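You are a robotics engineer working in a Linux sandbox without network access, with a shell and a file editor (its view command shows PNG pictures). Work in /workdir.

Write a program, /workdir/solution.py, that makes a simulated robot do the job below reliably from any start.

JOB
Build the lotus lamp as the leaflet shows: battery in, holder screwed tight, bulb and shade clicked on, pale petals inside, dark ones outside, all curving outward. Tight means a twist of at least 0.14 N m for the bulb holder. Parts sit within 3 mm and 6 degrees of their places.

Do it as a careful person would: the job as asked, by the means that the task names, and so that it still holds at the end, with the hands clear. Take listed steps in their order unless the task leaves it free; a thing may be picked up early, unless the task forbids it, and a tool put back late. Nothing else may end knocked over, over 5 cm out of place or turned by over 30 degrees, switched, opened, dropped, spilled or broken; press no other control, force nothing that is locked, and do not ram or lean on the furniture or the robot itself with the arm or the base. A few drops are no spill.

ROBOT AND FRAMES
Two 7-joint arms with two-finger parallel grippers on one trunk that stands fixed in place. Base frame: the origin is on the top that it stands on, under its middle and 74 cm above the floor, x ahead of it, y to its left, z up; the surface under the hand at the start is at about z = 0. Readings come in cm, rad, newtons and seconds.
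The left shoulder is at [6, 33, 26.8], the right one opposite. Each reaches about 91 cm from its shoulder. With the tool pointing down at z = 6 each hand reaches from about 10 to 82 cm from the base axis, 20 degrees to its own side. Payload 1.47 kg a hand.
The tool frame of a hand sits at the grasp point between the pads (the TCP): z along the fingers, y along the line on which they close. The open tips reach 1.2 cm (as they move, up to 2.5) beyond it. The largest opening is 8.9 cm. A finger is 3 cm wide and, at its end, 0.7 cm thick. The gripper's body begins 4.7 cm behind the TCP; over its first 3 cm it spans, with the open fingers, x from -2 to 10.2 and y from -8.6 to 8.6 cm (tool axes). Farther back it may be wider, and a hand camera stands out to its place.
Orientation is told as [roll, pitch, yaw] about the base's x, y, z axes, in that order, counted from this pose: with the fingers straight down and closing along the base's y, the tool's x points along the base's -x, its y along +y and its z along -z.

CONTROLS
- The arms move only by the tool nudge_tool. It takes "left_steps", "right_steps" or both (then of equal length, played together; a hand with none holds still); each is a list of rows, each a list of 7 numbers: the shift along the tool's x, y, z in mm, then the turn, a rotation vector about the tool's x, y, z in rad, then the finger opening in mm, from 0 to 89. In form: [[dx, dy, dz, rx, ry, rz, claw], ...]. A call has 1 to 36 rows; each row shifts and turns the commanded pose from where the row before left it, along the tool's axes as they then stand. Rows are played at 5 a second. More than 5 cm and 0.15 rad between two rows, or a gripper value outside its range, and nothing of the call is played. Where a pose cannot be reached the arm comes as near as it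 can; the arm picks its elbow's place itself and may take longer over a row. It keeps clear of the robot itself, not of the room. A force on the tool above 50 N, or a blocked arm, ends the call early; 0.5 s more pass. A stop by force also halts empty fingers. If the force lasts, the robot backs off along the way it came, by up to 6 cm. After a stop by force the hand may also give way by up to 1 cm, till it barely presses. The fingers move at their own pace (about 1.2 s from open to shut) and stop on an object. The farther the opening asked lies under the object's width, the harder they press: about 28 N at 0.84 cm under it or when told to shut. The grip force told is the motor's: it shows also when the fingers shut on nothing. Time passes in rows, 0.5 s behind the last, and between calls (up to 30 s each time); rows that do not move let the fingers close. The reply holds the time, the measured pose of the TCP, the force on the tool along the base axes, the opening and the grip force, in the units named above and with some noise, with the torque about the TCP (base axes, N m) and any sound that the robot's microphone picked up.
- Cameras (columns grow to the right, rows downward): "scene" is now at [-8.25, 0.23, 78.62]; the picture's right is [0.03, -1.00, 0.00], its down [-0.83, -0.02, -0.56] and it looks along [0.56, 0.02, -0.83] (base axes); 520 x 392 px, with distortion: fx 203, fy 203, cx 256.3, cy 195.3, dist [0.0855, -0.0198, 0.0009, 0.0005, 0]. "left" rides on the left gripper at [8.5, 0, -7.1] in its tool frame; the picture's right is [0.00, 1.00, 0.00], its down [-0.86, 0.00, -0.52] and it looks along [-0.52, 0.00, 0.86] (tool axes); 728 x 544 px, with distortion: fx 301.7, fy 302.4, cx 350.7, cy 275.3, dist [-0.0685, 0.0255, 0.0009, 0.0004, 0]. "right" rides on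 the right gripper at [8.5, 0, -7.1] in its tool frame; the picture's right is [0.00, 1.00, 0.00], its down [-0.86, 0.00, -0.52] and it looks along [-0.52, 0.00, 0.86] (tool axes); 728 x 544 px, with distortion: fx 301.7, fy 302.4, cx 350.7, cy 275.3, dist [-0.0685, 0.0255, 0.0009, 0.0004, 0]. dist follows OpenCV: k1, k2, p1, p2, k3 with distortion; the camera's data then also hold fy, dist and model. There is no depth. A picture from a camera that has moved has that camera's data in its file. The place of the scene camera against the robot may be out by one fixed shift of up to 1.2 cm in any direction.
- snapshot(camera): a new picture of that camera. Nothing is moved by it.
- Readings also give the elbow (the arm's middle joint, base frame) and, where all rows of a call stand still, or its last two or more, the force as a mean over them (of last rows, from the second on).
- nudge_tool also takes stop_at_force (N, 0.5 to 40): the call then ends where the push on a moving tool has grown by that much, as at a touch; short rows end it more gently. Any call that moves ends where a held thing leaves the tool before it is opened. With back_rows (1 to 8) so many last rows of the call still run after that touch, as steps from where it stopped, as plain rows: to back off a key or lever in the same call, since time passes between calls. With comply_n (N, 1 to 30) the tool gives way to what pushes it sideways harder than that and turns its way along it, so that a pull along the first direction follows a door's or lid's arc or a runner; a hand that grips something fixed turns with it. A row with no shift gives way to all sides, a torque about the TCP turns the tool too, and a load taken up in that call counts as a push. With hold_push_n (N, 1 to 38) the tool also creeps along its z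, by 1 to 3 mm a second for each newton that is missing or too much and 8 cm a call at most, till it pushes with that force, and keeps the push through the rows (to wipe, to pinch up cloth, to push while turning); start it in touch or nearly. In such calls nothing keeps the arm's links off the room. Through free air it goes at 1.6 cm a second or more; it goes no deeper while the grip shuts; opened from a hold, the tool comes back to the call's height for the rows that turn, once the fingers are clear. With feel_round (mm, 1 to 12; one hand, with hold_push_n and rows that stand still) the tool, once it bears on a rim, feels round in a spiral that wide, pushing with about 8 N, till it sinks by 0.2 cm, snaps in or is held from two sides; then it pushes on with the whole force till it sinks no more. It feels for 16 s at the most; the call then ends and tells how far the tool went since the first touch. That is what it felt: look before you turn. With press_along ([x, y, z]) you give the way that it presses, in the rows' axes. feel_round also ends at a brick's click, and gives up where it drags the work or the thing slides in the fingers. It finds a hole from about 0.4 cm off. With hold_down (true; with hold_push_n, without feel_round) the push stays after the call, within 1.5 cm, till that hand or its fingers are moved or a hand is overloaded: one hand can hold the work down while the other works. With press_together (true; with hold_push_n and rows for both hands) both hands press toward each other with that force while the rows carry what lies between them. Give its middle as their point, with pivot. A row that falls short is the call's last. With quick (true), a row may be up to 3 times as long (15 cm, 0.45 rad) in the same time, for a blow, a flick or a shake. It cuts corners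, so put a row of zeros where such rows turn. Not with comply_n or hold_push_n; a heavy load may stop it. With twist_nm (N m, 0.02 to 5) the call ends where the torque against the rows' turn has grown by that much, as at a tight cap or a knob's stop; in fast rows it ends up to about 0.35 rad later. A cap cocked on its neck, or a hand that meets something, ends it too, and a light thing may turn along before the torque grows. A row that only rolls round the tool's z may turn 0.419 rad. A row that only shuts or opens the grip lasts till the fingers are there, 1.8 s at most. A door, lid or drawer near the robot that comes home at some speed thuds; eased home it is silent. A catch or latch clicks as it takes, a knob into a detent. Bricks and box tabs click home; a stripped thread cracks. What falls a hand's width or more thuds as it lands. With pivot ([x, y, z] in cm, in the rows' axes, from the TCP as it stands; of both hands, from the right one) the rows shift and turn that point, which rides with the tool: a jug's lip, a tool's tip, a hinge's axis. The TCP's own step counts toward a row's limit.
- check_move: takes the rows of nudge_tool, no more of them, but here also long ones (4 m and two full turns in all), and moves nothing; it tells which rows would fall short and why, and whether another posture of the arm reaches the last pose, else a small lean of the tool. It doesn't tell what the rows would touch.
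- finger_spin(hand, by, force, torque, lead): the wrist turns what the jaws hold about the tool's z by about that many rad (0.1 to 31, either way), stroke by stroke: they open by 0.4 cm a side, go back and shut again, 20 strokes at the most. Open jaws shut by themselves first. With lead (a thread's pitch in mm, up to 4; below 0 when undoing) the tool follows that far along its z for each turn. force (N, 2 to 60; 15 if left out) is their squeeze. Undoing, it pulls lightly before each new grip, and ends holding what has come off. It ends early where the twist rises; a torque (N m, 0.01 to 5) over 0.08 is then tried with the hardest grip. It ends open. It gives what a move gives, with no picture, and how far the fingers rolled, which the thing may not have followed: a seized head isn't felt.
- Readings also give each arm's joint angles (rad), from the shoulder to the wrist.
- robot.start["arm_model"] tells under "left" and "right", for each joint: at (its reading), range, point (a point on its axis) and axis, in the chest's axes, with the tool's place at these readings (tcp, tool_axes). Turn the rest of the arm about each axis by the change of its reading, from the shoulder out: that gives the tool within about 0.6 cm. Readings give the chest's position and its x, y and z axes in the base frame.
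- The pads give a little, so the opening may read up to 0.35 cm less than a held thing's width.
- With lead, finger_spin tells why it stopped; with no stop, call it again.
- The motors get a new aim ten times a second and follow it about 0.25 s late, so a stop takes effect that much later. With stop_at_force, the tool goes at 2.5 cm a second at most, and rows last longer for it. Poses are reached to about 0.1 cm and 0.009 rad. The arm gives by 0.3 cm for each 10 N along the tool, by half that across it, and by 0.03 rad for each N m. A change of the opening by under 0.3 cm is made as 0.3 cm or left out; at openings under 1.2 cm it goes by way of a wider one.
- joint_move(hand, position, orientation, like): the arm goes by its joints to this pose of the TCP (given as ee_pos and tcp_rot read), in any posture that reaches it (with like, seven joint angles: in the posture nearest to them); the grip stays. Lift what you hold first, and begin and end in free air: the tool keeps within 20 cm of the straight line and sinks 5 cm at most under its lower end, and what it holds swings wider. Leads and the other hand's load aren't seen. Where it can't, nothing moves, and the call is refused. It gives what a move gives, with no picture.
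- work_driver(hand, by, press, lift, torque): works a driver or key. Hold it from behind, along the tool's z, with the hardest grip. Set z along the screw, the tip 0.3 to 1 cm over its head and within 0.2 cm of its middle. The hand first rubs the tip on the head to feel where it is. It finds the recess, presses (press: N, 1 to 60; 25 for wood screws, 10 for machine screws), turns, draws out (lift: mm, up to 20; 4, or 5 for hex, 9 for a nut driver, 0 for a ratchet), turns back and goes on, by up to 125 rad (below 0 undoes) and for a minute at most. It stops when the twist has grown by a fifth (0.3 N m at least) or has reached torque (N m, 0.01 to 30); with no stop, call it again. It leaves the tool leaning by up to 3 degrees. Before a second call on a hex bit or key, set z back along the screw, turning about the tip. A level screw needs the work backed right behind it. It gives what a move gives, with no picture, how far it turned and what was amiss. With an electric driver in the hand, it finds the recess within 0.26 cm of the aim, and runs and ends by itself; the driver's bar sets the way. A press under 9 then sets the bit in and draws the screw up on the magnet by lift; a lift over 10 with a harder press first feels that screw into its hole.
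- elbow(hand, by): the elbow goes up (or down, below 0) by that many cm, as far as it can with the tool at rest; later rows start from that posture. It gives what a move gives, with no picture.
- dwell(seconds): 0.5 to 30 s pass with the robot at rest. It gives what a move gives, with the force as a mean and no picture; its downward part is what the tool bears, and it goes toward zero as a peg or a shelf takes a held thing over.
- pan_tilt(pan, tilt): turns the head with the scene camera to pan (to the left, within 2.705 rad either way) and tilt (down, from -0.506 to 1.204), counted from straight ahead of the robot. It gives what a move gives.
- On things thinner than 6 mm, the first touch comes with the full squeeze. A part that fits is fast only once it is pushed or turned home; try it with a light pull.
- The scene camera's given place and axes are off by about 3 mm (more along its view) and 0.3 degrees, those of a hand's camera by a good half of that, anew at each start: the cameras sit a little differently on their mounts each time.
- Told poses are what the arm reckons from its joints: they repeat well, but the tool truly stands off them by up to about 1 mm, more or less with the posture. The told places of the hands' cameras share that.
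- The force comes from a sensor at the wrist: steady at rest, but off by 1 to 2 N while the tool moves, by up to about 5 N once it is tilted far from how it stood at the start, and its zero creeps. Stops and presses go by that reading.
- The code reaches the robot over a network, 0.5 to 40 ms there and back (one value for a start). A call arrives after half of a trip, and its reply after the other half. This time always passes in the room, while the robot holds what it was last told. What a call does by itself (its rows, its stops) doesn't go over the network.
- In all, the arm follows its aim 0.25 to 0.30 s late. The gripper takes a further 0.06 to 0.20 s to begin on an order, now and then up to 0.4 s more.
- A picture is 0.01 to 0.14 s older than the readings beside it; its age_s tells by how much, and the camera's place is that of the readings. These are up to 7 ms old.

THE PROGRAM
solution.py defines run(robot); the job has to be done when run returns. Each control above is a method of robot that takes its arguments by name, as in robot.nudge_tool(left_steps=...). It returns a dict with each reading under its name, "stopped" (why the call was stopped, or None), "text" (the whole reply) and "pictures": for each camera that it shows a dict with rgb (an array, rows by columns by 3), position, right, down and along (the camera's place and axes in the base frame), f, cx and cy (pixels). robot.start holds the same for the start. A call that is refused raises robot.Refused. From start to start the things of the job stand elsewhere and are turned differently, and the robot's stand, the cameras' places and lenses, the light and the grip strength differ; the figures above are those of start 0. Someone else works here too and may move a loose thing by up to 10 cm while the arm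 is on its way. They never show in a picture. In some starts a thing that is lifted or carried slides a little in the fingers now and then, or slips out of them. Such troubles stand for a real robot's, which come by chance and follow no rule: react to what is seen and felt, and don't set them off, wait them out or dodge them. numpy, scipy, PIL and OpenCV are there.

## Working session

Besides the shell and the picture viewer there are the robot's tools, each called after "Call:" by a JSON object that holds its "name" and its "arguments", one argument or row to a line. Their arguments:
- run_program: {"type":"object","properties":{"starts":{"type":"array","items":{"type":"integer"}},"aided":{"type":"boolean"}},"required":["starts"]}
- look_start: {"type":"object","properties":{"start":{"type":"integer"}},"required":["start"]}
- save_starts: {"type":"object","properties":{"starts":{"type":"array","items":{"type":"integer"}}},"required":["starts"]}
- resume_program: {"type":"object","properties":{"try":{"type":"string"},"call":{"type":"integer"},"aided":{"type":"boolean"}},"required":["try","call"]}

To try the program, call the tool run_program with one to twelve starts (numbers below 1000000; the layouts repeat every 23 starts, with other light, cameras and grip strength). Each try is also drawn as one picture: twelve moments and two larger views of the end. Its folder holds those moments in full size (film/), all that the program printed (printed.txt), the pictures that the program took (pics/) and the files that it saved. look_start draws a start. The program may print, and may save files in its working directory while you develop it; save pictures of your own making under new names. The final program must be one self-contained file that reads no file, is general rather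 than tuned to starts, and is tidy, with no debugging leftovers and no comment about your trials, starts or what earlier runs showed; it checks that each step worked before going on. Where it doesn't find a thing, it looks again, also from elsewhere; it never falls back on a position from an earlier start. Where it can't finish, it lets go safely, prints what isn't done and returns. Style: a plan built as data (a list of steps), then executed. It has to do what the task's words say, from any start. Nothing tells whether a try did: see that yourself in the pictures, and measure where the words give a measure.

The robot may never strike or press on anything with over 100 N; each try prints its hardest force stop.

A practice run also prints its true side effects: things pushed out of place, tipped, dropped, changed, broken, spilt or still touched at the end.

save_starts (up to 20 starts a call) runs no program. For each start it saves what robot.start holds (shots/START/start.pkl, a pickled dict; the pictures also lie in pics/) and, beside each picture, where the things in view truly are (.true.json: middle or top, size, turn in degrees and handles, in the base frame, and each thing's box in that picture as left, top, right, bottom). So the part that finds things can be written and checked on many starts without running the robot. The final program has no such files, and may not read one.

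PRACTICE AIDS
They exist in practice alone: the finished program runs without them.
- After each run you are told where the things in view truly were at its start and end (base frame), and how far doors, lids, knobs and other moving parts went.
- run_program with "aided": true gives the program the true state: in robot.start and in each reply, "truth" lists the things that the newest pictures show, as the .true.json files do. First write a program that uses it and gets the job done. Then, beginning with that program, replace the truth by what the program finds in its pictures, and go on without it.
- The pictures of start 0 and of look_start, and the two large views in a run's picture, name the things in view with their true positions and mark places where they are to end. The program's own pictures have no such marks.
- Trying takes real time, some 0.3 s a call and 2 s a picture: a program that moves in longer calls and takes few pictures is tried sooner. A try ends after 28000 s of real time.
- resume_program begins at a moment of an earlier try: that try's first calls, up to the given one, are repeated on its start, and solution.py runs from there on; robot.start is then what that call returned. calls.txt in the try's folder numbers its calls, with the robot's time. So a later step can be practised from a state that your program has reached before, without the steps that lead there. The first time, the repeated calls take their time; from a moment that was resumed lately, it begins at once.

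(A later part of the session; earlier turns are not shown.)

```bash
cd /workdir && wc -l src/*.py && cat src/10_arms.py
```

```text
   120 src/00_head.py
   432 src/10_arms.py
   126 src/20_shapes.py
   202 src/30_views.py
   130 src/35_base.py
   173 src/40_kinds.py
   356 src/45_find.py
   164 src/50_bench.py
   399 src/60_hands.py
   290 src/70_plan.py
  2392 total
# ---------------------------------------------------------------------------- arms

FULL_OPEN = 8.9
CAMERA = frame(np.c_[EY, unit([-0.8567, 0, -0.5156]), unit([-0.5156, 0, 0.8567])], (8.5, 0, -7.1))


def tip_reach(width):
    """How far the fingertips stand beyond the TCP at this opening."""
    return np.sqrt(5.5 ** 2 - (width / 2 - 0.9) ** 2) - 3.0


def hand_balls(width):
    """Balls (x, y, z, radius) round the hand and wrist, in the tool frame."""
    tip, half = tip_reach(width), width / 2
    balls = [(0, 0, -7.8, 4.4), (0, 0, -12, 4.8), (0, 0, -18, 5.0), (0, 0, -24, 6.5),
             (8.7, 0, -7.6, 3.2), (5.5, 0, -11, 2.5)]
    for side in (-1, 1):
        balls += [(0, side * (half + 0.5), tip - 1.2, 1.9), (0, side * (half + 1.2), tip - 3.6, 2.0),
                  (0, side * (half + 2.3), tip - 6.0, 1.9), (0, side * 3.6, -6.8, 2.6)]
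    return np.array(balls, float)


class Chain:
    """Kinematics of one arm, for many postures at a time."""

    def __init__(self, model, chest):
        self.at = np.array(model['at'])
        self.low, self.high = np.array(model['range']).T + [[0.1], [-0.1]]
        self.low[0] = 0.1                     # below this the shoulder's housing sweeps the leaflet
        self.low[3] = 0.55                    # short of the stretched elbow
        self.points = carry(chest, model['point'])
        self.axes = unit(model['axis']) @ chest[:3, :3].T
        self.tool = chest @ frame(spin(unspin(np.array(model['tool_axes']).T)), model['tcp'])
        self.cross = np.array([np.cross(np.eye(3), axis) for axis in self.axes])

    def forward(self, q):
        """Tool poses, joint points and joint axes."""
        angle = (q - self.at)[..., None, None]
        turns = np.eye(3) + np.sin(angle) * self.cross + (1 - np.cos(angle)) * (self.cross @ self.cross)
        points, axes = np.empty((2, len(q), 7, 3))
        rot, offset = np.broadcast_to(np.eye(3), (len(q), 3, 3)), 0.0
        for i in range(7):
            points[:, i], axes[:, i] = rot @ self.points[i] + offset, rot @ self.axes[i]
            rot = rot @ turns[:, i]
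            offset = points[:, i] - rot @ self.points[i]
        tools = np.tile(np.eye(4), (len(q), 1, 1))
        tools[:, :3, :3], tools[:, :3, 3] = rot @ self.tool[:3, :3], rot @ self.tool[:3, 3] + offset
        return tools, points, axes

    def solve(self, goals, seeds, rounds=36, settle=True):
        """Postures near the seeds that reach the goals, and which of them do.

        With settle the spare freedom is used to keep off the joints' ends.
        """
        q, weight = np.array(seeds, float), np.ones(np.shape(seeds))
        lowest = weight * (self.low + 0.4)
        lowest[:, 0] = np.clip(q[:, 0], self.low[0] + 0.1, lowest[:, 0])
        for k in range(rounds + 1):
            tools, points, axes = self.forward(q)
            error = np.c_[(goals[..., :3, 3] - tools[:, :3, 3]) / 25,
                          unspin(goals[..., :3, :3] @ tools[:, :3, :3].transpose(0, 2, 1))]
            if k == rounds:
                break
            jac = np.concatenate([np.cross(axes, tools[:, None, :3, 3] - points) / 25, axes], 2)
            pull = np.zeros_like(q)
            if settle and k < rounds - 6:
                pull = 0.5 * (np.clip(q, lowest, self.high - 0.4) - q)
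            weighted = jac * weight[..., None]
            rest = error - np.einsum('nij,ni->nj', jac, pull)
            normal = jac.transpose(0, 2, 1) @ weighted + 3e-4 * np.eye(6)
            step = pull + (weighted @ np.linalg.solve(normal, rest[..., None]))[..., 0]
            q += step * np.minimum(1, 0.4 / (np.abs(step).max(1, keepdims=True) + 1e-9))
            if settle:
                q[:, 6] = (q[:, 6] + np.pi) % (2 * np.pi) - np.pi
                held = np.clip(q[:, :6], self.low[:6], self.high[:6])
                weight[:, :6] = np.where(held == q[:, :6], 1.0, 0.03)
                q[:, :6] = held
        inside = ((q > self.low - 0.05) & (q < self.high + 0.05)).all(1)
        return q, inside & (np.abs(error).max(1) < 2e-3)

    def strain(self, q):
        """How awkward the postures are."""
        near_end = np.clip(q, self.low + 0.35, self.high - 0.35) - q
        straight_wrist = np.maximum(0, 0.4 - np.abs(q[..., 5]))
        return (20 * (near_end ** 2).sum(-1) + 12 * straight_wrist ** 2 + 0.15 * q[..., 4] ** 2
                + 0.15 * q[..., 2] ** 2 + 0.15 * q[..., 1] ** 2)


class Arm:
    """One arm: its readings, its moves and what it holds."""

    SEEDS = np.array([[q1, 0.2, 0.4 - q1, 1.8, q5, q6, 0.0]
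                      for q1 in (0.5, 1.4) for q5, q6 in ((0, 1.2), (1.3, 1.2), (-1.3, 1.2), (0, -0.6))]
                     + [[0.2, -0.5, -0.6, 2.8, -0.5, 0.7, 0.0], [2.6, -1.5, -1.6, 1.2, -1.0, 1.5, 0.0]])
    SLOWNESS = np.array([1, 1, 1, 1, 0.7, 0.7, 0.4])

    def __init__(self, body, name):
        self.body, self.name = body, name
        self.side = 1 if name == 'left' else -1
        start = body.robot.start
        chest = frame(np.array(start['chest axes']).T, start['chest position'])
        self.chain = Chain(start['arm_model'][name], chest)
        self.offset, self.mount = np.zeros(3), np.eye(4)      # by how much the told tool and camera are off
        self.target = self.pose
        self.opening = min(FULL_OPEN, self.width)
        self.held, self.grasp = None, None                    # the part's pose is given in the tool frame

    def reading(self, key):
        return np.array(self.body.reply[f'{self.name}_{key}'], float)

    pose = property(lambda self: tool_pose(self.reading('ee_pos') + self.offset, *self.reading('tcp_rot')))
    joints = property(lambda self: self.reading('joint angles'))
    width = property(lambda self: float(self.reading('gripper_width')))
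    force = property(lambda self: self.reading('wrist_force'))
    torque = property(lambda self: self.reading('wrist_torque'))
    grip_force = property(lambda self: float(self.reading('gripper_force')))
    holds = property(lambda self: self.width > self.opening + 0.12 and self.grip_force > 2.5)
    other = property(lambda self: self.body.arms['right' if self.name == 'left' else 'left'])

    def balls(self, q, hand=True):
        """Centres and radii of balls round the arm, and round its hand and load, in each posture."""
        tools, points, axes = self.chain.forward(q)
        shoulder, upper, elbow, wrist = (points[:, i] for i in (1, 2, 3, 4))
        back = axes[:, 4] * np.sum(axes[:, 4] * (elbow - wrist), 1, keepdims=True)
        up, inward = unit(upper - shoulder), -self.side * axes[:, 1]
        bulge = [shoulder + 6 * inward + k * up for k in (0, 3, 6, 9, 12, 15)]
        centres = np.stack(bulge + [shoulder + 14 * up, shoulder + 20 * up, elbow + 4 * axes[:, 3], elbow - 4 * axes[:, 3]]
                           + [wrist + back * s for s in (0.8, 0.55, 0.28, 0)], 1)
        radii = np.array([5.9] * 6 + [6.5, 7.0, 9.0, 9.0, 7.0, 6.5, 7.5, 8.0])
        local = hand_balls(max(self.width, self.opening))
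        if not hand:
            local = local[2:4]
        elif self.held:
            load = self.held.points[::6]
            local = np.r_[local, np.c_[load, np.full(len(load), 0.5)]]
        placed = local[:, :3] @ tools[:, :3, :3].transpose(0, 2, 1) + tools[:, None, :3, 3]
        return np.concatenate([centres, placed], 1), np.r_[radii, local[:, 3]]

    def room(self, q, hand=True, other=True):
        """The least gap to the room, the things and the other arm, in each posture."""
        centres, radii = self.balls(q, hand)
        gap = (centres - self.body.corner).min(-1)
        gap = np.minimum(gap, self.body.obstacles.query(centres, distance_upper_bound=15)[0])
        if other:
            theirs, their_radii = self.other.balls(self.other.joints[None])
            between = np.linalg.norm(centres[:, :, None] - theirs[0], axis=-1) - their_radii
            gap = np.minimum(gap, between.min(-1))
        return (gap - radii).min(1)

    def may_reach(self, pose):
        """A quick test that rules out the poses that are too far away."""
        return np.linalg.norm(carry(pose, -26 * EZ) - self.chain.points[1]) < 70.5

    def postures(self, goals, other=False):
        """For each goal the postures that reach it with the arm in the clear, and their costs."""
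        seeds = np.r_[self.joints[None], self.SEEDS]
        q = np.tile(seeds, (len(goals), 1))
        wanted = np.repeat(np.array(goals), len(seeds), 0)
        tools, _, axes = self.chain.forward(q)
        along = np.sum(axes[:, 6] * tools[:, :3, 2], 1)
        mix = tools[:, :3, :3].transpose(0, 2, 1) @ wanted[:, :3, :3]
        q[:, 6] += along * np.arctan2(mix[:, 1, 0] - mix[:, 0, 1], mix[:, 0, 0] + mix[:, 1, 1])
        q, reached = self.chain.solve(wanted, q)
        cost = np.full(len(q), np.inf)
        if reached.any():
            room = self.room(q[reached], hand=False, other=other)
            cost[reached] = np.where(room > 1, self.chain.strain(q[reached]) + 0.3 * np.maximum(0, 3 - room), np.inf)
        return q.reshape(len(goals), -1, 7), cost.reshape(len(goals), -1)

    def follow(self, q, poses):
        """The postures in which straight moves through the poses would leave the arm; None if it can't."""
        path, last = [q], self.chain.forward(q[None])[0][0]
        for pose in poses:
            distance, angle = apart(last, pose)
            count = int(max(distance / 3, angle / 0.15)) + 1
            for k in range(count):
                q, reached = self.chain.solve(blend(last, pose, (k + 1) / count), path[-1][None], 3, settle=False)
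                if not reached[0] or np.abs(q[0] - path[-1]).max() > 0.45:
                    return None
                path.append(q[0])
            last = pose

    def clear(self, path):
        """Whether the postures keep a margin, which may shrink to what there is at the two ends."""
        room = self.room(path)
        tools = self.chain.forward(path)[0][:, :3, 3]
        need = np.full(len(path), 2.0)
        for end in (0, -1):
            need = np.minimum(need, room[end] - 0.3 + 0.15 * np.linalg.norm(tools - tools[end], axis=1))
        return (room >= need).all()

    def swing_clear(self, a, b):
        path = np.linspace(a, b, int(np.abs(b - a).max() / 0.07) + 3)
        tools = self.chain.forward(path)[0][:, :3, 3]
        strays = np.linalg.norm(tools - np.linspace(tools[0], tools[-1], len(tools)), axis=1).max()
        return strays < 18 and tools[:, 2].min() > tools[[0, -1], 2].min() - 4.5 and self.clear(path)

    def route(self, goal):
        """Postures to swing through on the way to the goal posture."""
        start = self.joints
        if self.swing_clear(start, goal):
            return [goal]
        mids = np.array([start + share * (goal - start) for share in (0.5, 0.2, 0.8, 0, 1)])
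        tools = self.chain.forward(mids)[0]
        offsets = [(0, 0, 7), (0, 0, 14), (-4, 10, 8), (-6, 22, 12), (6, 8, 10)]
        wanted = np.array([shift(x, self.side * y, z) @ tool for x, y, z in offsets for tool in tools])
        vias, reached = self.chain.solve(wanted, np.tile(mids, (len(offsets), 1)), 14, settle=False)
        rests = [[0.5, -0.3, -0.4, 2.0, 0, 1.4, q7] for q7 in (start[6], goal[6])]
        vias = np.r_[vias[reached], rests]
        vias = vias[self.room(vias) > 2]
        first = [via for via in vias if self.swing_clear(start, via)]
        last = [via for via in vias if self.swing_clear(via, goal)]
        for a, b in sorted(itertools.product(first, last), key=lambda pair: np.abs(pair[0] - pair[1]).sum())[:80]:
            if np.array_equal(a, b):
                return [a, goal]
            if self.swing_clear(a, b):
                return [a, b, goal]
        return None

    def swing(self, q, pose=None):
        """Goes by the joints to this posture; where the robot finds no way, in shorter legs, the shortest of them straight."""
        pose = self.chain.forward(q[None])[0][0] if pose is None else pose
        angles = Rotation.from_matrix(pose[:3, :3] @ FINGERS_DOWN).as_euler('xyz')
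        try:
            stopped = self.body.call('joint_move', hand=self.name, position=(pose[:3, 3] - self.offset).tolist(),
                                     orientation=angles.tolist(), like=q.tolist())['stopped']
        except Refusal:
            distance, angle = apart(self.pose, pose)
            if distance < 6 and angle < 0.5:
                self.slide(pose, must=True, stop_at_force=8)
            else:
                self.swing((self.joints + q) / 2)
                self.swing(q, pose)
            return
        self.target = pose
        if stopped or apart(self.pose, pose)[0] > 1:
            self.target = self.pose
            raise Trouble(f'the {self.name} arm was stopped on its way: {stopped}')

    def way(self, goal, then=()):
        """Postures to swing through to the goal, none if the straight line will do; None if there is no way.

        The last posture also serves the straight moves that are to follow.
        """
        def serves(q):
            path = self.follow(q, then)
            return path is not None and self.room(path, hand=False, other=False).min() > 0.7

        distance, angle = apart(self.pose, goal)
        if distance < 25 and angle < 1.2:
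            path = self.follow(self.joints, [goal])
            if path is not None and self.chain.strain(path[-1]) < 3 and self.clear(path) and serves(path[-1]):
                return []
        (q,), (cost,) = self.postures([goal], other=True)
        cost = cost + 0.4 * np.abs(q - self.joints) @ self.SLOWNESS
        routes = (self.route(q[i]) for i in np.argsort(cost)[:min(5, np.isfinite(cost).sum())] if serves(q[i]))
        return next(filter(None, routes), None)

    def travel(self, path, opening=None):
        """Goes through free air to the first pose of the path, ready for the rest; whether there was a way."""
        route = self.way(path[0], path[1:])
        if route is None:
            return False
        for q in route:
            self.swing(q, path[0] if q is route[-1] else None)
        if not route or opening not in (None, self.opening):
            self.slide(path[0], opening=opening, must=True)
        return True

    def choose(self, paths, extra=0.0, tries=4, opening=None):
        """Travels to the handiest of these paths and returns its number; None if there is no way to any."""
        q, cost = self.postures([path[0] for path in paths])
        cost = (cost + 0.4 * np.abs(q - self.joints) @ self.SLOWNESS).min(1) + extra
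        order = np.argsort(cost)[:min(tries, np.isfinite(cost).sum())]
        return next((i for i in order if self.travel(paths[i], opening)), None)

    def rest(self):
        """Gets out of the other arm's way."""
        if self.side * self.pose[1, 3] < 30 or self.pose[2, 3] < 24:
            self.choose([[tool_pose((40, 38 * self.side, 28), yaw=yaw)] for yaw in np.arange(0.4, 6, 0.8)], tries=8)

    def watch(self, eye, spot, azimuths=np.arange(0, 6.2, np.pi / 4)):
        """Takes a picture of the spot from the eye, clear above the fingers; None if the arm can't get there."""
        paths = [[aim(np.subtract(spot, eye), heading(azimuth), eye) @ turn(EX, -0.2) @ inverse(CAMERA)]
                 for azimuth in azimuths]
        theirs, radii = self.other.balls(self.other.joints[None])
        ours = hand_balls(FULL_OPEN)
        paths = [path for path in paths if (cdist(carry(path[0], ours[:, :3]), theirs[0]) - radii - ours[:, 3:]).min() > 0.5]
        return None if not paths or self.choose(paths, opening=None if self.held else FULL_OPEN) is None else self.look()

    def rows(self, poses, step=4.0, turn_step=0.14):
        rows, last = [], self.target
        for pose in poses:
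            distance, angle = apart(last, pose)
            count = max(1, int(np.ceil(max(distance / step, angle / turn_step))))
            line = [blend(last, pose, k / count) for k in range(count + 1)]
            for a, b in zip(line, line[1:]):
                move = inverse(a) @ b
                rows.append([*(10 * move[:3, 3]).tolist(), *unspin(move[:3, :3]).tolist(), 10 * self.opening])
            last = pose
        return rows

    def play(self, rows, **options):
        """Plays the rows and returns why they were stopped, or None."""
        for first in range(0, len(rows), 36):
            stopped = self.body.call('nudge_tool', **{f'{self.name}_steps': rows[first:first + 36]}, **options)['stopped']
            if stopped:
                self.target = self.pose
                return stopped
        return None

    def slide(self, *poses, step=4.0, turn_step=0.14, opening=None, must=False, **options):
        """Moves the tool along straight lines and returns why it was stopped, or None."""
        if opening is not None:
            self.opening = float(np.clip(opening, 0, FULL_OPEN))
        rows, self.target = self.rows(poses, step, turn_step), poses[-1]
        stopped = self.play(rows, **options)
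        if apart(self.pose, self.target)[0] > 1.2:
            self.target = self.pose
        if must and (stopped or apart(self.pose, poses[-1])[0] > 1.2):
            raise Trouble(f'the {self.name} hand fell short: {stopped}')
        return stopped

    def ease(self, pose, step=1.5):
        """Moves slowly to a pose in free air, where it shows whether the robot has shifted the target under a load."""
        stopped = self.slide(pose, pose, step=step)
        distance, angle = apart(self.pose, pose)
        if distance > 0.18 or angle > 0.018:
            self.target = self.pose
        return stopped

    def feel(self, goal, force, fine=1.5, step=0.2):
        """Moves to the goal, the last stretch slowly, and returns by how much a touch left it short."""
        start, distance = self.target, max(apart(self.target, goal)[0], 1e-6)
        near = blend(goal, start, min(1.0, fine / distance))
        rows = self.rows([near], 0.5) if distance > fine else []
        self.target = near if rows else start
        rows += self.rows([goal], step)
        self.target = goal
        if not self.play(rows, stop_at_force=force):
            return 0.0
        short = (goal - self.pose)[:3, 3] @ (goal - start)[:3, 3] / distance
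        self.target = blend(goal, start, short / distance)
        return short

    def grip(self, opening):
        """Sets the fingers and returns the opening that they reach."""
        self.slide(self.target, opening=opening)
        return self.width

    def bear(self, goal, force, straight=False):
        """Goes down toward the goal until it bears on something with this force, or something clicks.

        The arm gives sideways under a load; with straight each step makes up for that.
        """
        idle, snaps = self.force[2], self.body.snaps
        if self.feel(goal, 4, 4) > 0.9 and self.force[2] - idle < 1.5:
            self.feel(goal, 4, 4)
        start = self.pose
        for _ in range(int((start - goal)[2, 3] / 0.15 + force / 2) + 2):
            if self.force[2] - idle > force or self.body.snaps > snaps or self.pose[2, 3] < goal[2, 3] + 0.12:
                break
            stray = (start - self.pose)[:3, 3] * (0.8, 0.8, 0) * straight
            target = shift(*stray - 0.15 * EZ) @ self.target
            rows, self.target = self.rows([target, target]), target
            self.play(rows)

    def feel_round(self):
        """Presses lightly downward and feels round for a hole."""
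        self.play(self.rows([self.target] * 3), hold_push_n=8, feel_round=4, press_along=(-self.pose[2, :3]).tolist())
        self.target = self.pose

    def roll_room(self):
        """By how much the wrist can still turn the tool about its z axis."""
        tools, _, axes = self.chain.forward(self.joints[None])
        return self.chain.high[6] - self.joints[6] * np.sign(axes[0, 6] @ tools[0, :3, 2])

    def check(self):
        if not self.holds:
            raise Trouble(f'the {self.held.kind.name} has slipped out of the {self.name} hand')

    def make_out(self, views):
        """Finds how the part sits in the hand; whether the views show it."""
        self.check()
        views, play = [view.within(self.pose, 0.04 if view.camera == self.name else 0.12) for view in views], (0.5, 0.15)
        seeds = [self.held] + [fit_in_hand(self.held, [view], play) for view in views if len(views) > 1]
        fit = foremost([fit_in_hand(seed, views, play) for seed in seeds], 0.04)
        if fit.support > 0.3:
            self.held = fit
        return fit.support > 0.3

    def measure(self, views):
        if not self.make_out(views):
            raise Trouble(f'the {self.held.kind.name} in the {self.name} hand is not to be made out')

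    def steady(self, view, least):
        """Whether the hand's own view shows, with at least this support, that the part hasn't slid in the fingers."""
        self.check()
        near, far = (fit_in_hand(self.held, [view.within(self.pose, 0.04)], play) for play in ((0.1, 0.02), (0.4, 0.1)))
        slid = apart(far.pose, self.held.pose)[0] > 0.3 and far.support > near.support + 0.09
        self.held = near
        return not slid and max(near.support, far.support) > least

    def look(self):
        """A picture of the hand's camera, without what the two hands hide."""
        view = View(self.body.robot.snapshot(camera=self.name)['pictures'][self.name], self.offset, self.mount)
        for arm in (self, self.other):
            if np.linalg.norm(arm.pose[:3, 3] - view.place) < 30:
                view.add_hand(arm.pose, arm.width, arm is self)
        view.camera = self.name
        view.balance(self.body.wood)
        return view


class Body:
    """The robot: its latest reply, its two arms, and the points and the corner of the room that they keep clear of."""

    def __init__(self, robot):
        self.robot, self.reply, self.snaps = robot, robot.start, 0
        self.obstacles, self.corner, self.wood = None, None, np.zeros((0, 3))
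        self.arms = {name: Arm(self, name) for name in ('left', 'right')}

    def call(self, control, **arguments):
        try:
            self.reply = getattr(self.robot, control)(**arguments)
        except self.robot.Refused as refusal:
            raise Refusal(f'{control} was refused: {refusal}') from refusal
        self.snaps += 'snap' in str(self.reply.get('heard'))
        return self.reply
```

```bash
cd /workdir && sed -n 1,330p src/60_hands.py
```

```text
# ---------------------------------------------------------------------------- getting a part in hand

SURE = 0.3                    # the merit from which on a grasp is to be trusted


class Fetcher:
    """Gets parts off the table and into the grasp that they are fitted with."""

    def __init__(self, bench, lamp):
        self.bench, self.lamp = bench, lamp           # lamp: all the parts, fitted, in the frame of its base
        self.failures, self.misses = [], []           # grasps that have failed, and arms that didn't get to the place
        self.pushes = []                              # where parts have been pushed

    def laden(self):
        return next((arm for arm in self.bench.arms if arm.held), None)

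    def fetch(self, home):
        """Returns the arm that holds a part by its end, of the kind that belongs in this place."""
        kind, arm = home.kind, self.laden()
        if arm and arm.held.kind is not kind:
            self.put_down(arm)
            arm = None
        if not arm:
            self.make_way(home)
            arm = self.pick_one(home)
        if not arm.grasp.by_end:
            arm = self.hand_over(arm)
        if kind is BATTERY_KIND and self.upside_down(arm):
            arm.held = turned_over(arm.held)
            arm.grasp = Grasp(arm.grasp.pose, arm.held.pose, kind.width, False)
            arm = self.hand_over(arm)
        if kind is BULB_KIND:
            self.show(arm)
        return arm

    def upside_down(self, arm):
        """Whether the battery's print shows that it is held by its foot."""
        sign = print_upright(arm.look(), arm.pose @ arm.held.pose)
        for angle in (np.pi / 2, 0, np.pi):
            if abs(sign) < 0.05:
                sign += print_upright(self.show(arm, [angle])[-1], arm.pose @ arm.held.pose)
        return sign < -0.03

    def show(self, arm, angles=None):
        """Holds the part up, turned by one of the angles, and inspects it: a petal by its face, a round part between the fingers."""
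        angles = angles or ((0, np.pi, 0.5, -0.5, 2.6, -2.6) if arm.held.kind.is_petal else (1.57, -1.57, 1.3, -1.3, 1.85, -1.85))
        arm.other.rest()
        spot = self.bench.board @ shift(0, 12 * arm.side, 20)
        arm.choose([[spot @ turn(EZ, arm.side * angle) @ inverse(arm.held.pose)] for angle in angles])
        return self.inspect(arm)

    @staticmethod
    def inspect(arm):
        """Has both cameras see how the part sits in the hand; returns the views."""
        middle, views = carry(arm.pose, arm.held.middle), [arm.look()]
        for x, y in ((0, 19), (9, 16), (-9, 16)):
            if len(views) < 2:
                view = arm.other.watch(middle + (x, -y * arm.side, 9), middle, (0, np.pi))
                views += [view] if view else []
        arm.measure(views)
        return views

    def hemmed_in(self, thing, kinds):
        """Whether the thing will lose its good grasps when the parts of these kinds are fitted."""
        def best(points):
            return max([grasp.merit for grasp in rank_grasps(thing, points, self.bench.floor)], default=-9)

        if self.bench.from_lamp(thing) > 25:
            return False
        fixtures = self.bench.fixtures()
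        later = best(np.concatenate([fixtures] + [carry(self.bench.base, part.points) for part in self.lamp if part.kind in kinds]))
        return later < 1 and later < best(fixtures) - 0.2

    def make_way(self, home):
        """Sets aside the loose parts of other kinds that lie where a part is to be fitted, or would be hemmed in."""
        column = cKDTree(home.points[:, :2])
        for thing in list(self.bench.loose):
            if thing.kind is not home.kind and thing in self.bench.loose:
                high = thing.points[thing.points[:, 2] > 4.2, :2]
                if column.query(high)[0].min(initial=9) < 0.5 or self.hemmed_in(thing, KINDS[:KINDS.index(thing.kind)]):
                    choice = self.choose([thing])
                    if choice:
                        self.put_down(self.pick(*choice))

    def pick_one(self, home):
        """Picks up the handiest part for this place; if there is none, it sets aside or pushes what it can, to make one."""
        bench, kind = self.bench, home.kind

        def uncovered(group):
            return [thing for thing in group if not covering(thing, bench.loose)]

        def promising(group):
            return [thing for thing in uncovered(group)
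                    if sum(cdist([pose[:3, 3]], thing.points).min() < 3.5 for pose in self.failures) < 2]

        for may_push in (True, True, True, False, False):
            things = [thing for thing in bench.loose if thing.kind is kind]
            if not things:
                raise Missing(f'no {kind.name} is to be seen')
            covers = [cover for thing in things for cover in covering(thing, bench.loose)]
            covers += [upper for cover in covers for upper in covering(cover, bench.loose)]
            neighbours = [other for other in bench.loose for thing in things
                          if other is not thing and cKDTree(thing.points).query(other.points)[0].min() < 2]
            for group, place, least in ((promising(things), home, SURE), (promising(covers), None, SURE),
                                        (promising(neighbours), None, SURE), (promising(things), None, SURE),
                                        (None, None, None), (things, home, -9), (covers + things, None, -9)):
                choice = group and self.choose(group, place, least)
                if choice and place:
                    return self.pick(*choice)
                if choice:
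                    self.put_down(self.pick(*choice), across=choice[1] in things)
                if choice or group is None and may_push and any(self.push(thing) for thing in uncovered(things + covers)):
                    break
            else:
                break
        raise Missing(f'no {kind.name} can be grasped')

    def choose(self, things, home=None, least=-9):
        """The best arm, thing, grasp and path, to fit the thing at its home or just to move it; None if there is none.

        Things near the lamp go first, before it grows over them.
        """
        bench, scored, fitting = self.bench, [], dict.fromkeys(self.bench.arms, 0.0)
        for arm in bench.arms if home else ():
            ends = [home.pose @ place @ end for place in (shift(), shift(0, 3, 6.5)) for end in home.kind.end_grasps()]
            fitting[arm] = arm.postures(ends)[1].min(1).reshape(2, -1).max(0).min() + 6 * self.misses.count(arm)
        urgent = {thing: len(things) > 1 and self.hemmed_in(thing, KINDS[:KINDS.index(thing.kind) + 1]) for thing in things}
        for rank, thing in enumerate(sorted(urgent, key=lambda thing: (not urgent[thing], bench.from_lamp(thing)))):
            ranked = [grasp for grasp in rank_grasps(thing, bench.solids(thing), bench.floor) if grasp.merit > least]
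            cover = sum(overlap(thing, other)[0] for other in covering(thing, bench.loose))
            for arm in bench.arms:
                grasps = [grasp for grasp in ranked if arm.may_reach(grasp.pose) and arm.side * thing.middle[1] > -22]
                grasps = [grasp for grasp in grasps[:30] + grasps[30::max(1, len(grasps) // 60)]
                          if not home or leads_on(thing.kind, grasp)]
                strains = arm.postures([grasp.pose for grasp in grasps])[1].min(1) if grasps else []
                for grasp, strain in zip(grasps, strains):
                    misses = sum(apart(grasp.pose, pose)[0] < 1.5 for pose in self.failures)
                    cost = 0.4 * (strain + fitting[arm if grasp.by_end else arm.other]) + 0.6 * misses + 6 * cover
                    cost += 0.05 * rank - 1.5 * urgent[thing] - 0.01 * min(arm.side * thing.middle[1], 10)
                    scored += [(grasp.merit - cost, arm, thing, grasp)] if np.isfinite(cost) else []
            scored.sort(key=lambda entry: -entry[0])
            if scored and scored[0][0] > 1.2:
                choice = self.first_in_reach(scored)
                if choice:
                    return choice
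                scored = []
        return self.first_in_reach(scored)

    def first_in_reach(self, scored):
        for _, arm, thing, grasp in scored[:6] + scored[6:80:5]:
            arm.other.rest()
            for path in self.approaches(grasp):
                if arm.way(path[0], path[1:]) is not None:
                    return arm, thing, grasp, path
        return None

    def approaches(self, grasp):
        """Paths into the grasp that begin where the open hand is clear of everything.

        The first is straight; the second leans, which spares the elbow when the part is near or far.
        """
        solids, centre = self.bench.solids(), shift(*grasp.pose[:3, 3])
        solids = solids[(solids[:, 2] > 5) & (np.linalg.norm(solids - grasp.pose[:3, 3], axis=1) < 35)]
        for lean in [0] + [0.35] * int(centre[0, 3] < 36) + [-0.35] * int(centre[0, 3] > 56):
            poses = [centre @ turn(EY, lean) @ inverse(centre) @ grasp.pose @ shift(z=-back) for back in (11, 14, 17)]
            clear = (pose for pose in poses if box_gaps(hand_boxes(FULL_OPEN), carry(inverse(pose), solids)).min(initial=9) > 1.5)
            yield [next(clear, poses[-1]), grasp.pose @ shift(z=-4.5), grasp.pose]

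    def pick(self, arm, thing, grasp, path):
        """Takes the thing, looking at it twice on the way down, and lifts it."""
        bench, hold, views = self.bench, grasp.hold, []
        arm.travel(path, FULL_OPEN)
        for reaches in ((12, 8, 5, 3, 2, 2), (7, 5, 3, 2, 2)):
            if views:
                arm.grip(grasp.opening)
                self.approach(arm, thing.pose @ inverse(hold) @ shift(z=-4.5), thing)
            view = arm.look()
            views.append(bench.before(view, thing))
            seen = settle(thing, views, reaches, (0.4, 0.1))
            full = filled(seen, views[-1:])[1] > (0.5 if thing.kind.is_petal else 0.35)
            if seen.support < 0.3 or not full or np.linalg.norm(seen.middle - thing.middle) > 1.3:
                self.failures.append(grasp.pose)
                raise Changed(f'the {thing.kind.name} is not where it was', thing.middle)
            rivals = [] if thing.kind is BATTERY_KIND else [settle(turned_over(seen), views, (14, 10, 7, 5, 3, 2, 2))]
            best = foremost([seen] + rivals, 0.14 if bench.fresh else 0.04)
            if not bench.fresh and (best is not seen or thing.kind.is_petal and seen.support < 0.68):
                raise Changed(f'the {thing.kind.name} seems to have moved', thing.middle)
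            thing.pose = best.pose
            if best is not seen:
                raise Trouble(f'the {thing.kind.name} lies the other way round')
            if len(views) == 1 and not bench.fresh and bench.surprising(view, thing.middle):
                raise Changed(f'something has come to lie near the {thing.kind.name}', thing.middle)
        goal = thing.pose @ inverse(hold)
        room = headroom(goal @ shift(z=tip_reach(grasp.width)), grasp.width, grasp.opening, bench.floor)
        goal = shift(z=np.clip(0.05 - room, 0, 0.3)) @ goal
        bench.fresh = False
        arm.slide(goal @ shift(z=-3.5), must=True)
        short = arm.feel(goal, 4)
        if short > 0.7 or not self.squeeze(arm, thing.kind, grasp.width):
            self.failures.append(grasp.pose)
            raise Changed(f'the {thing.kind.name} was missed', thing.middle)
        hold = inverse(arm.pose) @ thing.pose if short else hold
        bench.loose.remove(thing)
        bench.update()
        arm.held, arm.grasp = Thing(thing.kind, hold), grasp
        self.failures.append(grasp.pose)
        if not self.lift(arm, 3.5 if thing.pose[2, 2] > 0.8 else 2):
            raise Changed(f'the {thing.kind.name} is stuck', bench.release(arm).middle)
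        arm.slide(arm.target @ shift(z=-3), shift(z=1) @ path[0])
        arm.check()
        self.failures.pop()
        return arm

    @staticmethod
    def lift(arm, height):
        """Lifts the part straight up, or else the way that the hand came in; whether it came free."""
        start = arm.target
        for way in ([shift(z=height) @ start], [start, start @ shift(z=-height - 2)]):
            stopped = arm.slide(*way, step=0.5, stop_at_force=7)
            arm.check()
            if not stopped:
                return True
        arm.slide(start, step=0.5, stop_at_force=7)
        return False

    @staticmethod
    def approach(arm, goal, thing):
        if arm.ease(goal, 3):
            raise Changed(f'something is in the way to the {thing.kind.name}', thing.middle)

    @staticmethod
    def squeeze(arm, kind, width):
        """Shuts the fingers on a part of this width, no harder than it bears; whether they hold it."""
        arm.grip(max(width - kind.squeeze, 0.15))
        if arm.grip_force < 6 and width > 1:
            arm.grip(arm.opening - 0.31)
        return arm.holds and -0.55 < arm.width - width < 0.45

    def hand_over(self, giver):
        """Passes the part to the other hand, which takes it by its end."""
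        taker, kind = giver.other, giver.held.kind
        taker.rest()
        ends = self.hold_out(giver, list(second_grasps(kind, giver.grasp)))
        views = [giver.look()]
        if not giver.make_out(views):
            views = self.inspect(giver)
        goals = [giver.pose @ giver.held.pose @ end for end in ends]
        best = next((i for i, goal in enumerate(goals) if taker.travel([goal @ shift(z=-7), goal], kind.width + 1.6)), None)
        if best is None:
            raise Trouble(f'the {taker.name} hand finds no way to the {kind.name}')
        giver.measure(views + [taker.look()])
        part = giver.pose @ giver.held.pose
        goal = part @ ends[best]
        taker.slide(goal @ shift(z=-4.3), must=True)
        if taker.feel(goal, 4, 0.6) > 1.0 or not self.squeeze(taker, kind, kind.width):
            raise Awkward(f'the {taker.name} hand missed the {kind.name}')
        giver.grip(giver.grasp.width + 1.5)
        taker.held, taker.grasp = Thing(kind, inverse(taker.pose) @ part), Grasp(goal, inverse(ends[best]), kind.width, True)
        giver.held = None
        giver.slide(giver.target @ shift(z=-3))
        giver.slide(giver.target @ shift(z=-5), opening=FULL_OPEN)
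        taker.measure([giver.look(), taker.look()])
        giver.rest()
        return taker

    def hold_out(self, giver, ends):
        """Holds the part out to the other hand, and returns that hand's end grasps, the handiest first."""
        hold, kind = giver.held.pose, giver.held.kind
        if not ends:
            raise Awkward(f'the {kind.name} is not held so that it can be passed on')
        tips = hold @ kind.tips
        offer = inverse(aim(-tips[:3, 2], (-0.2, 0, 1), tips[:3, 3]))
        head_on = tips[2, 2] < -0.8
        options = list(itertools.product((12, 0) if head_on else (17, 12), (0.08, 0.25) if head_on else (0.55, 0.8), (0, 0.6, -0.6)))
        poses = [aim((0, -giver.side * np.cos(rise), np.sin(rise)), -EZ, carry(self.bench.board, (0, giver.side * y, 22)))
                 @ turn(EZ, roll) @ offer for y, rise, roll in options]
        costs = giver.other.postures([pose @ hold @ end for pose in poses for end in ends])[1].min(1).reshape(len(poses), -1)
        costs += [0 if kind.is_petal else 8 * abs((hold @ end)[1, 1]) for end in ends]
        best = giver.choose([[pose] for pose in poses], costs.min(1) + [abs(roll) - 0.1 * y for y, _, roll in options], 8)
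        if best is None:
            raise Awkward(f'the hands find no place to pass the {kind.name}')
        return [ends[i] for i in np.argsort(costs[best])[:4]]

    def push(self, thing):
        """Pushes a part to a handier spot with the sides of the fingertips; whether there was a way."""
        bench, arm, plans, costs = self.bench, self.bench.arm_for(thing.middle), [], []
        for way in map(heading, np.arange(0, 6.2, np.pi / 6)):
            for pose, opening, length in self.strokes(thing, way) if way[0] > -0.1 or thing.middle[0] > 35 else ():
                prospect = self.prospect(arm, thing, length * way)
                if prospect is None:
                    continue
                repeats = sum(np.linalg.norm(pose[:3, 3] - spot) < 1.5 for spot in self.pushes)
                cost = 3 * repeats + 0.4 * (opening == 0) - prospect
                corner = shift(1.5, 0, tip_reach(opening))
                for lean, flip in itertools.product((0, 0.35), (0, np.pi)):
                    start, end = (pose @ shift(x) @ corner @ turn(EY, -lean) @ inverse(corner) @ turn(EZ, flip)
                                  for x in (-0.8, length))
                    plans.append(([shift(z=9) @ start, start, end], opening, pose[:3, 3], length * way))
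                    costs.append(5 * (cost + lean) + arm.postures([start])[1].min())
        arm.other.rest()
        best = arm.choose([path for path, *_ in plans], np.array(costs), 12) if plans else None
        if best is None:
            return False
        (_, start, _), opening, spot, move = plans[best]
        self.failures, bench.fresh = [], False
        self.pushes.append(spot)
        arm.grip(opening)
        arm.slide(shift(z=4) @ start, must=True)
        if arm.feel(start, 3) < 0.4:
            arm.feel(shift(*move + 0.8 * unit(move)) @ arm.target, 6, 9, 0.3)
            arm.slide(shift(*-0.5 * unit(move)) @ arm.target)
        arm.slide(shift(z=9) @ arm.target, step=1.5)
        bench.search(thing.middle + move / 2)
        return True

    def strokes(self, thing, way):
        """Level strokes that push the thing this way and touch nothing else: pose at the touch, opening and length."""
        ground = thing.middle + lattice((-12, 12, 61), (-12, 12, 61), (0, 0, 1))
        ground[:, 2] = self.bench.floor(ground) - 0.15
        solids = np.r_[self.bench.solids(thing), ground]
        solids = solids[np.linalg.norm(solids - thing.middle, axis=1) < 30]
        for height, opening in itertools.product(np.arange(0.15, thing.points[:, 2].max() - 0.6, 0.89), (3, 0)):
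            pose = aim(-EZ, way, np.r_[thing.middle[:2], height + tip_reach(opening)])
            boxes = np.r_[hand_boxes(opening), np.sort(hand_boxes(opening) * (-1, 1, 1), 1)]
            touch = sweep(boxes, carry(inverse(pose), thing.points), -0.05)[0].min(initial=99)
            enters, leaves = sweep(boxes, carry(inverse(pose), solids), 0.25)
            free = enters[leaves > touch - 0.8].min(initial=99) - touch
            lengths = [length for length in sorted({min(free, 2.5), min(free, 5)}) if length > 1.5 and touch < 0.5]
            lengths = [length for length in lengths if sweep(boxes, carry(inverse(pose), self.pushed(thing, length * way).points),
                                                             -0.05)[0].min(initial=99) < touch + length + 0.7]
```

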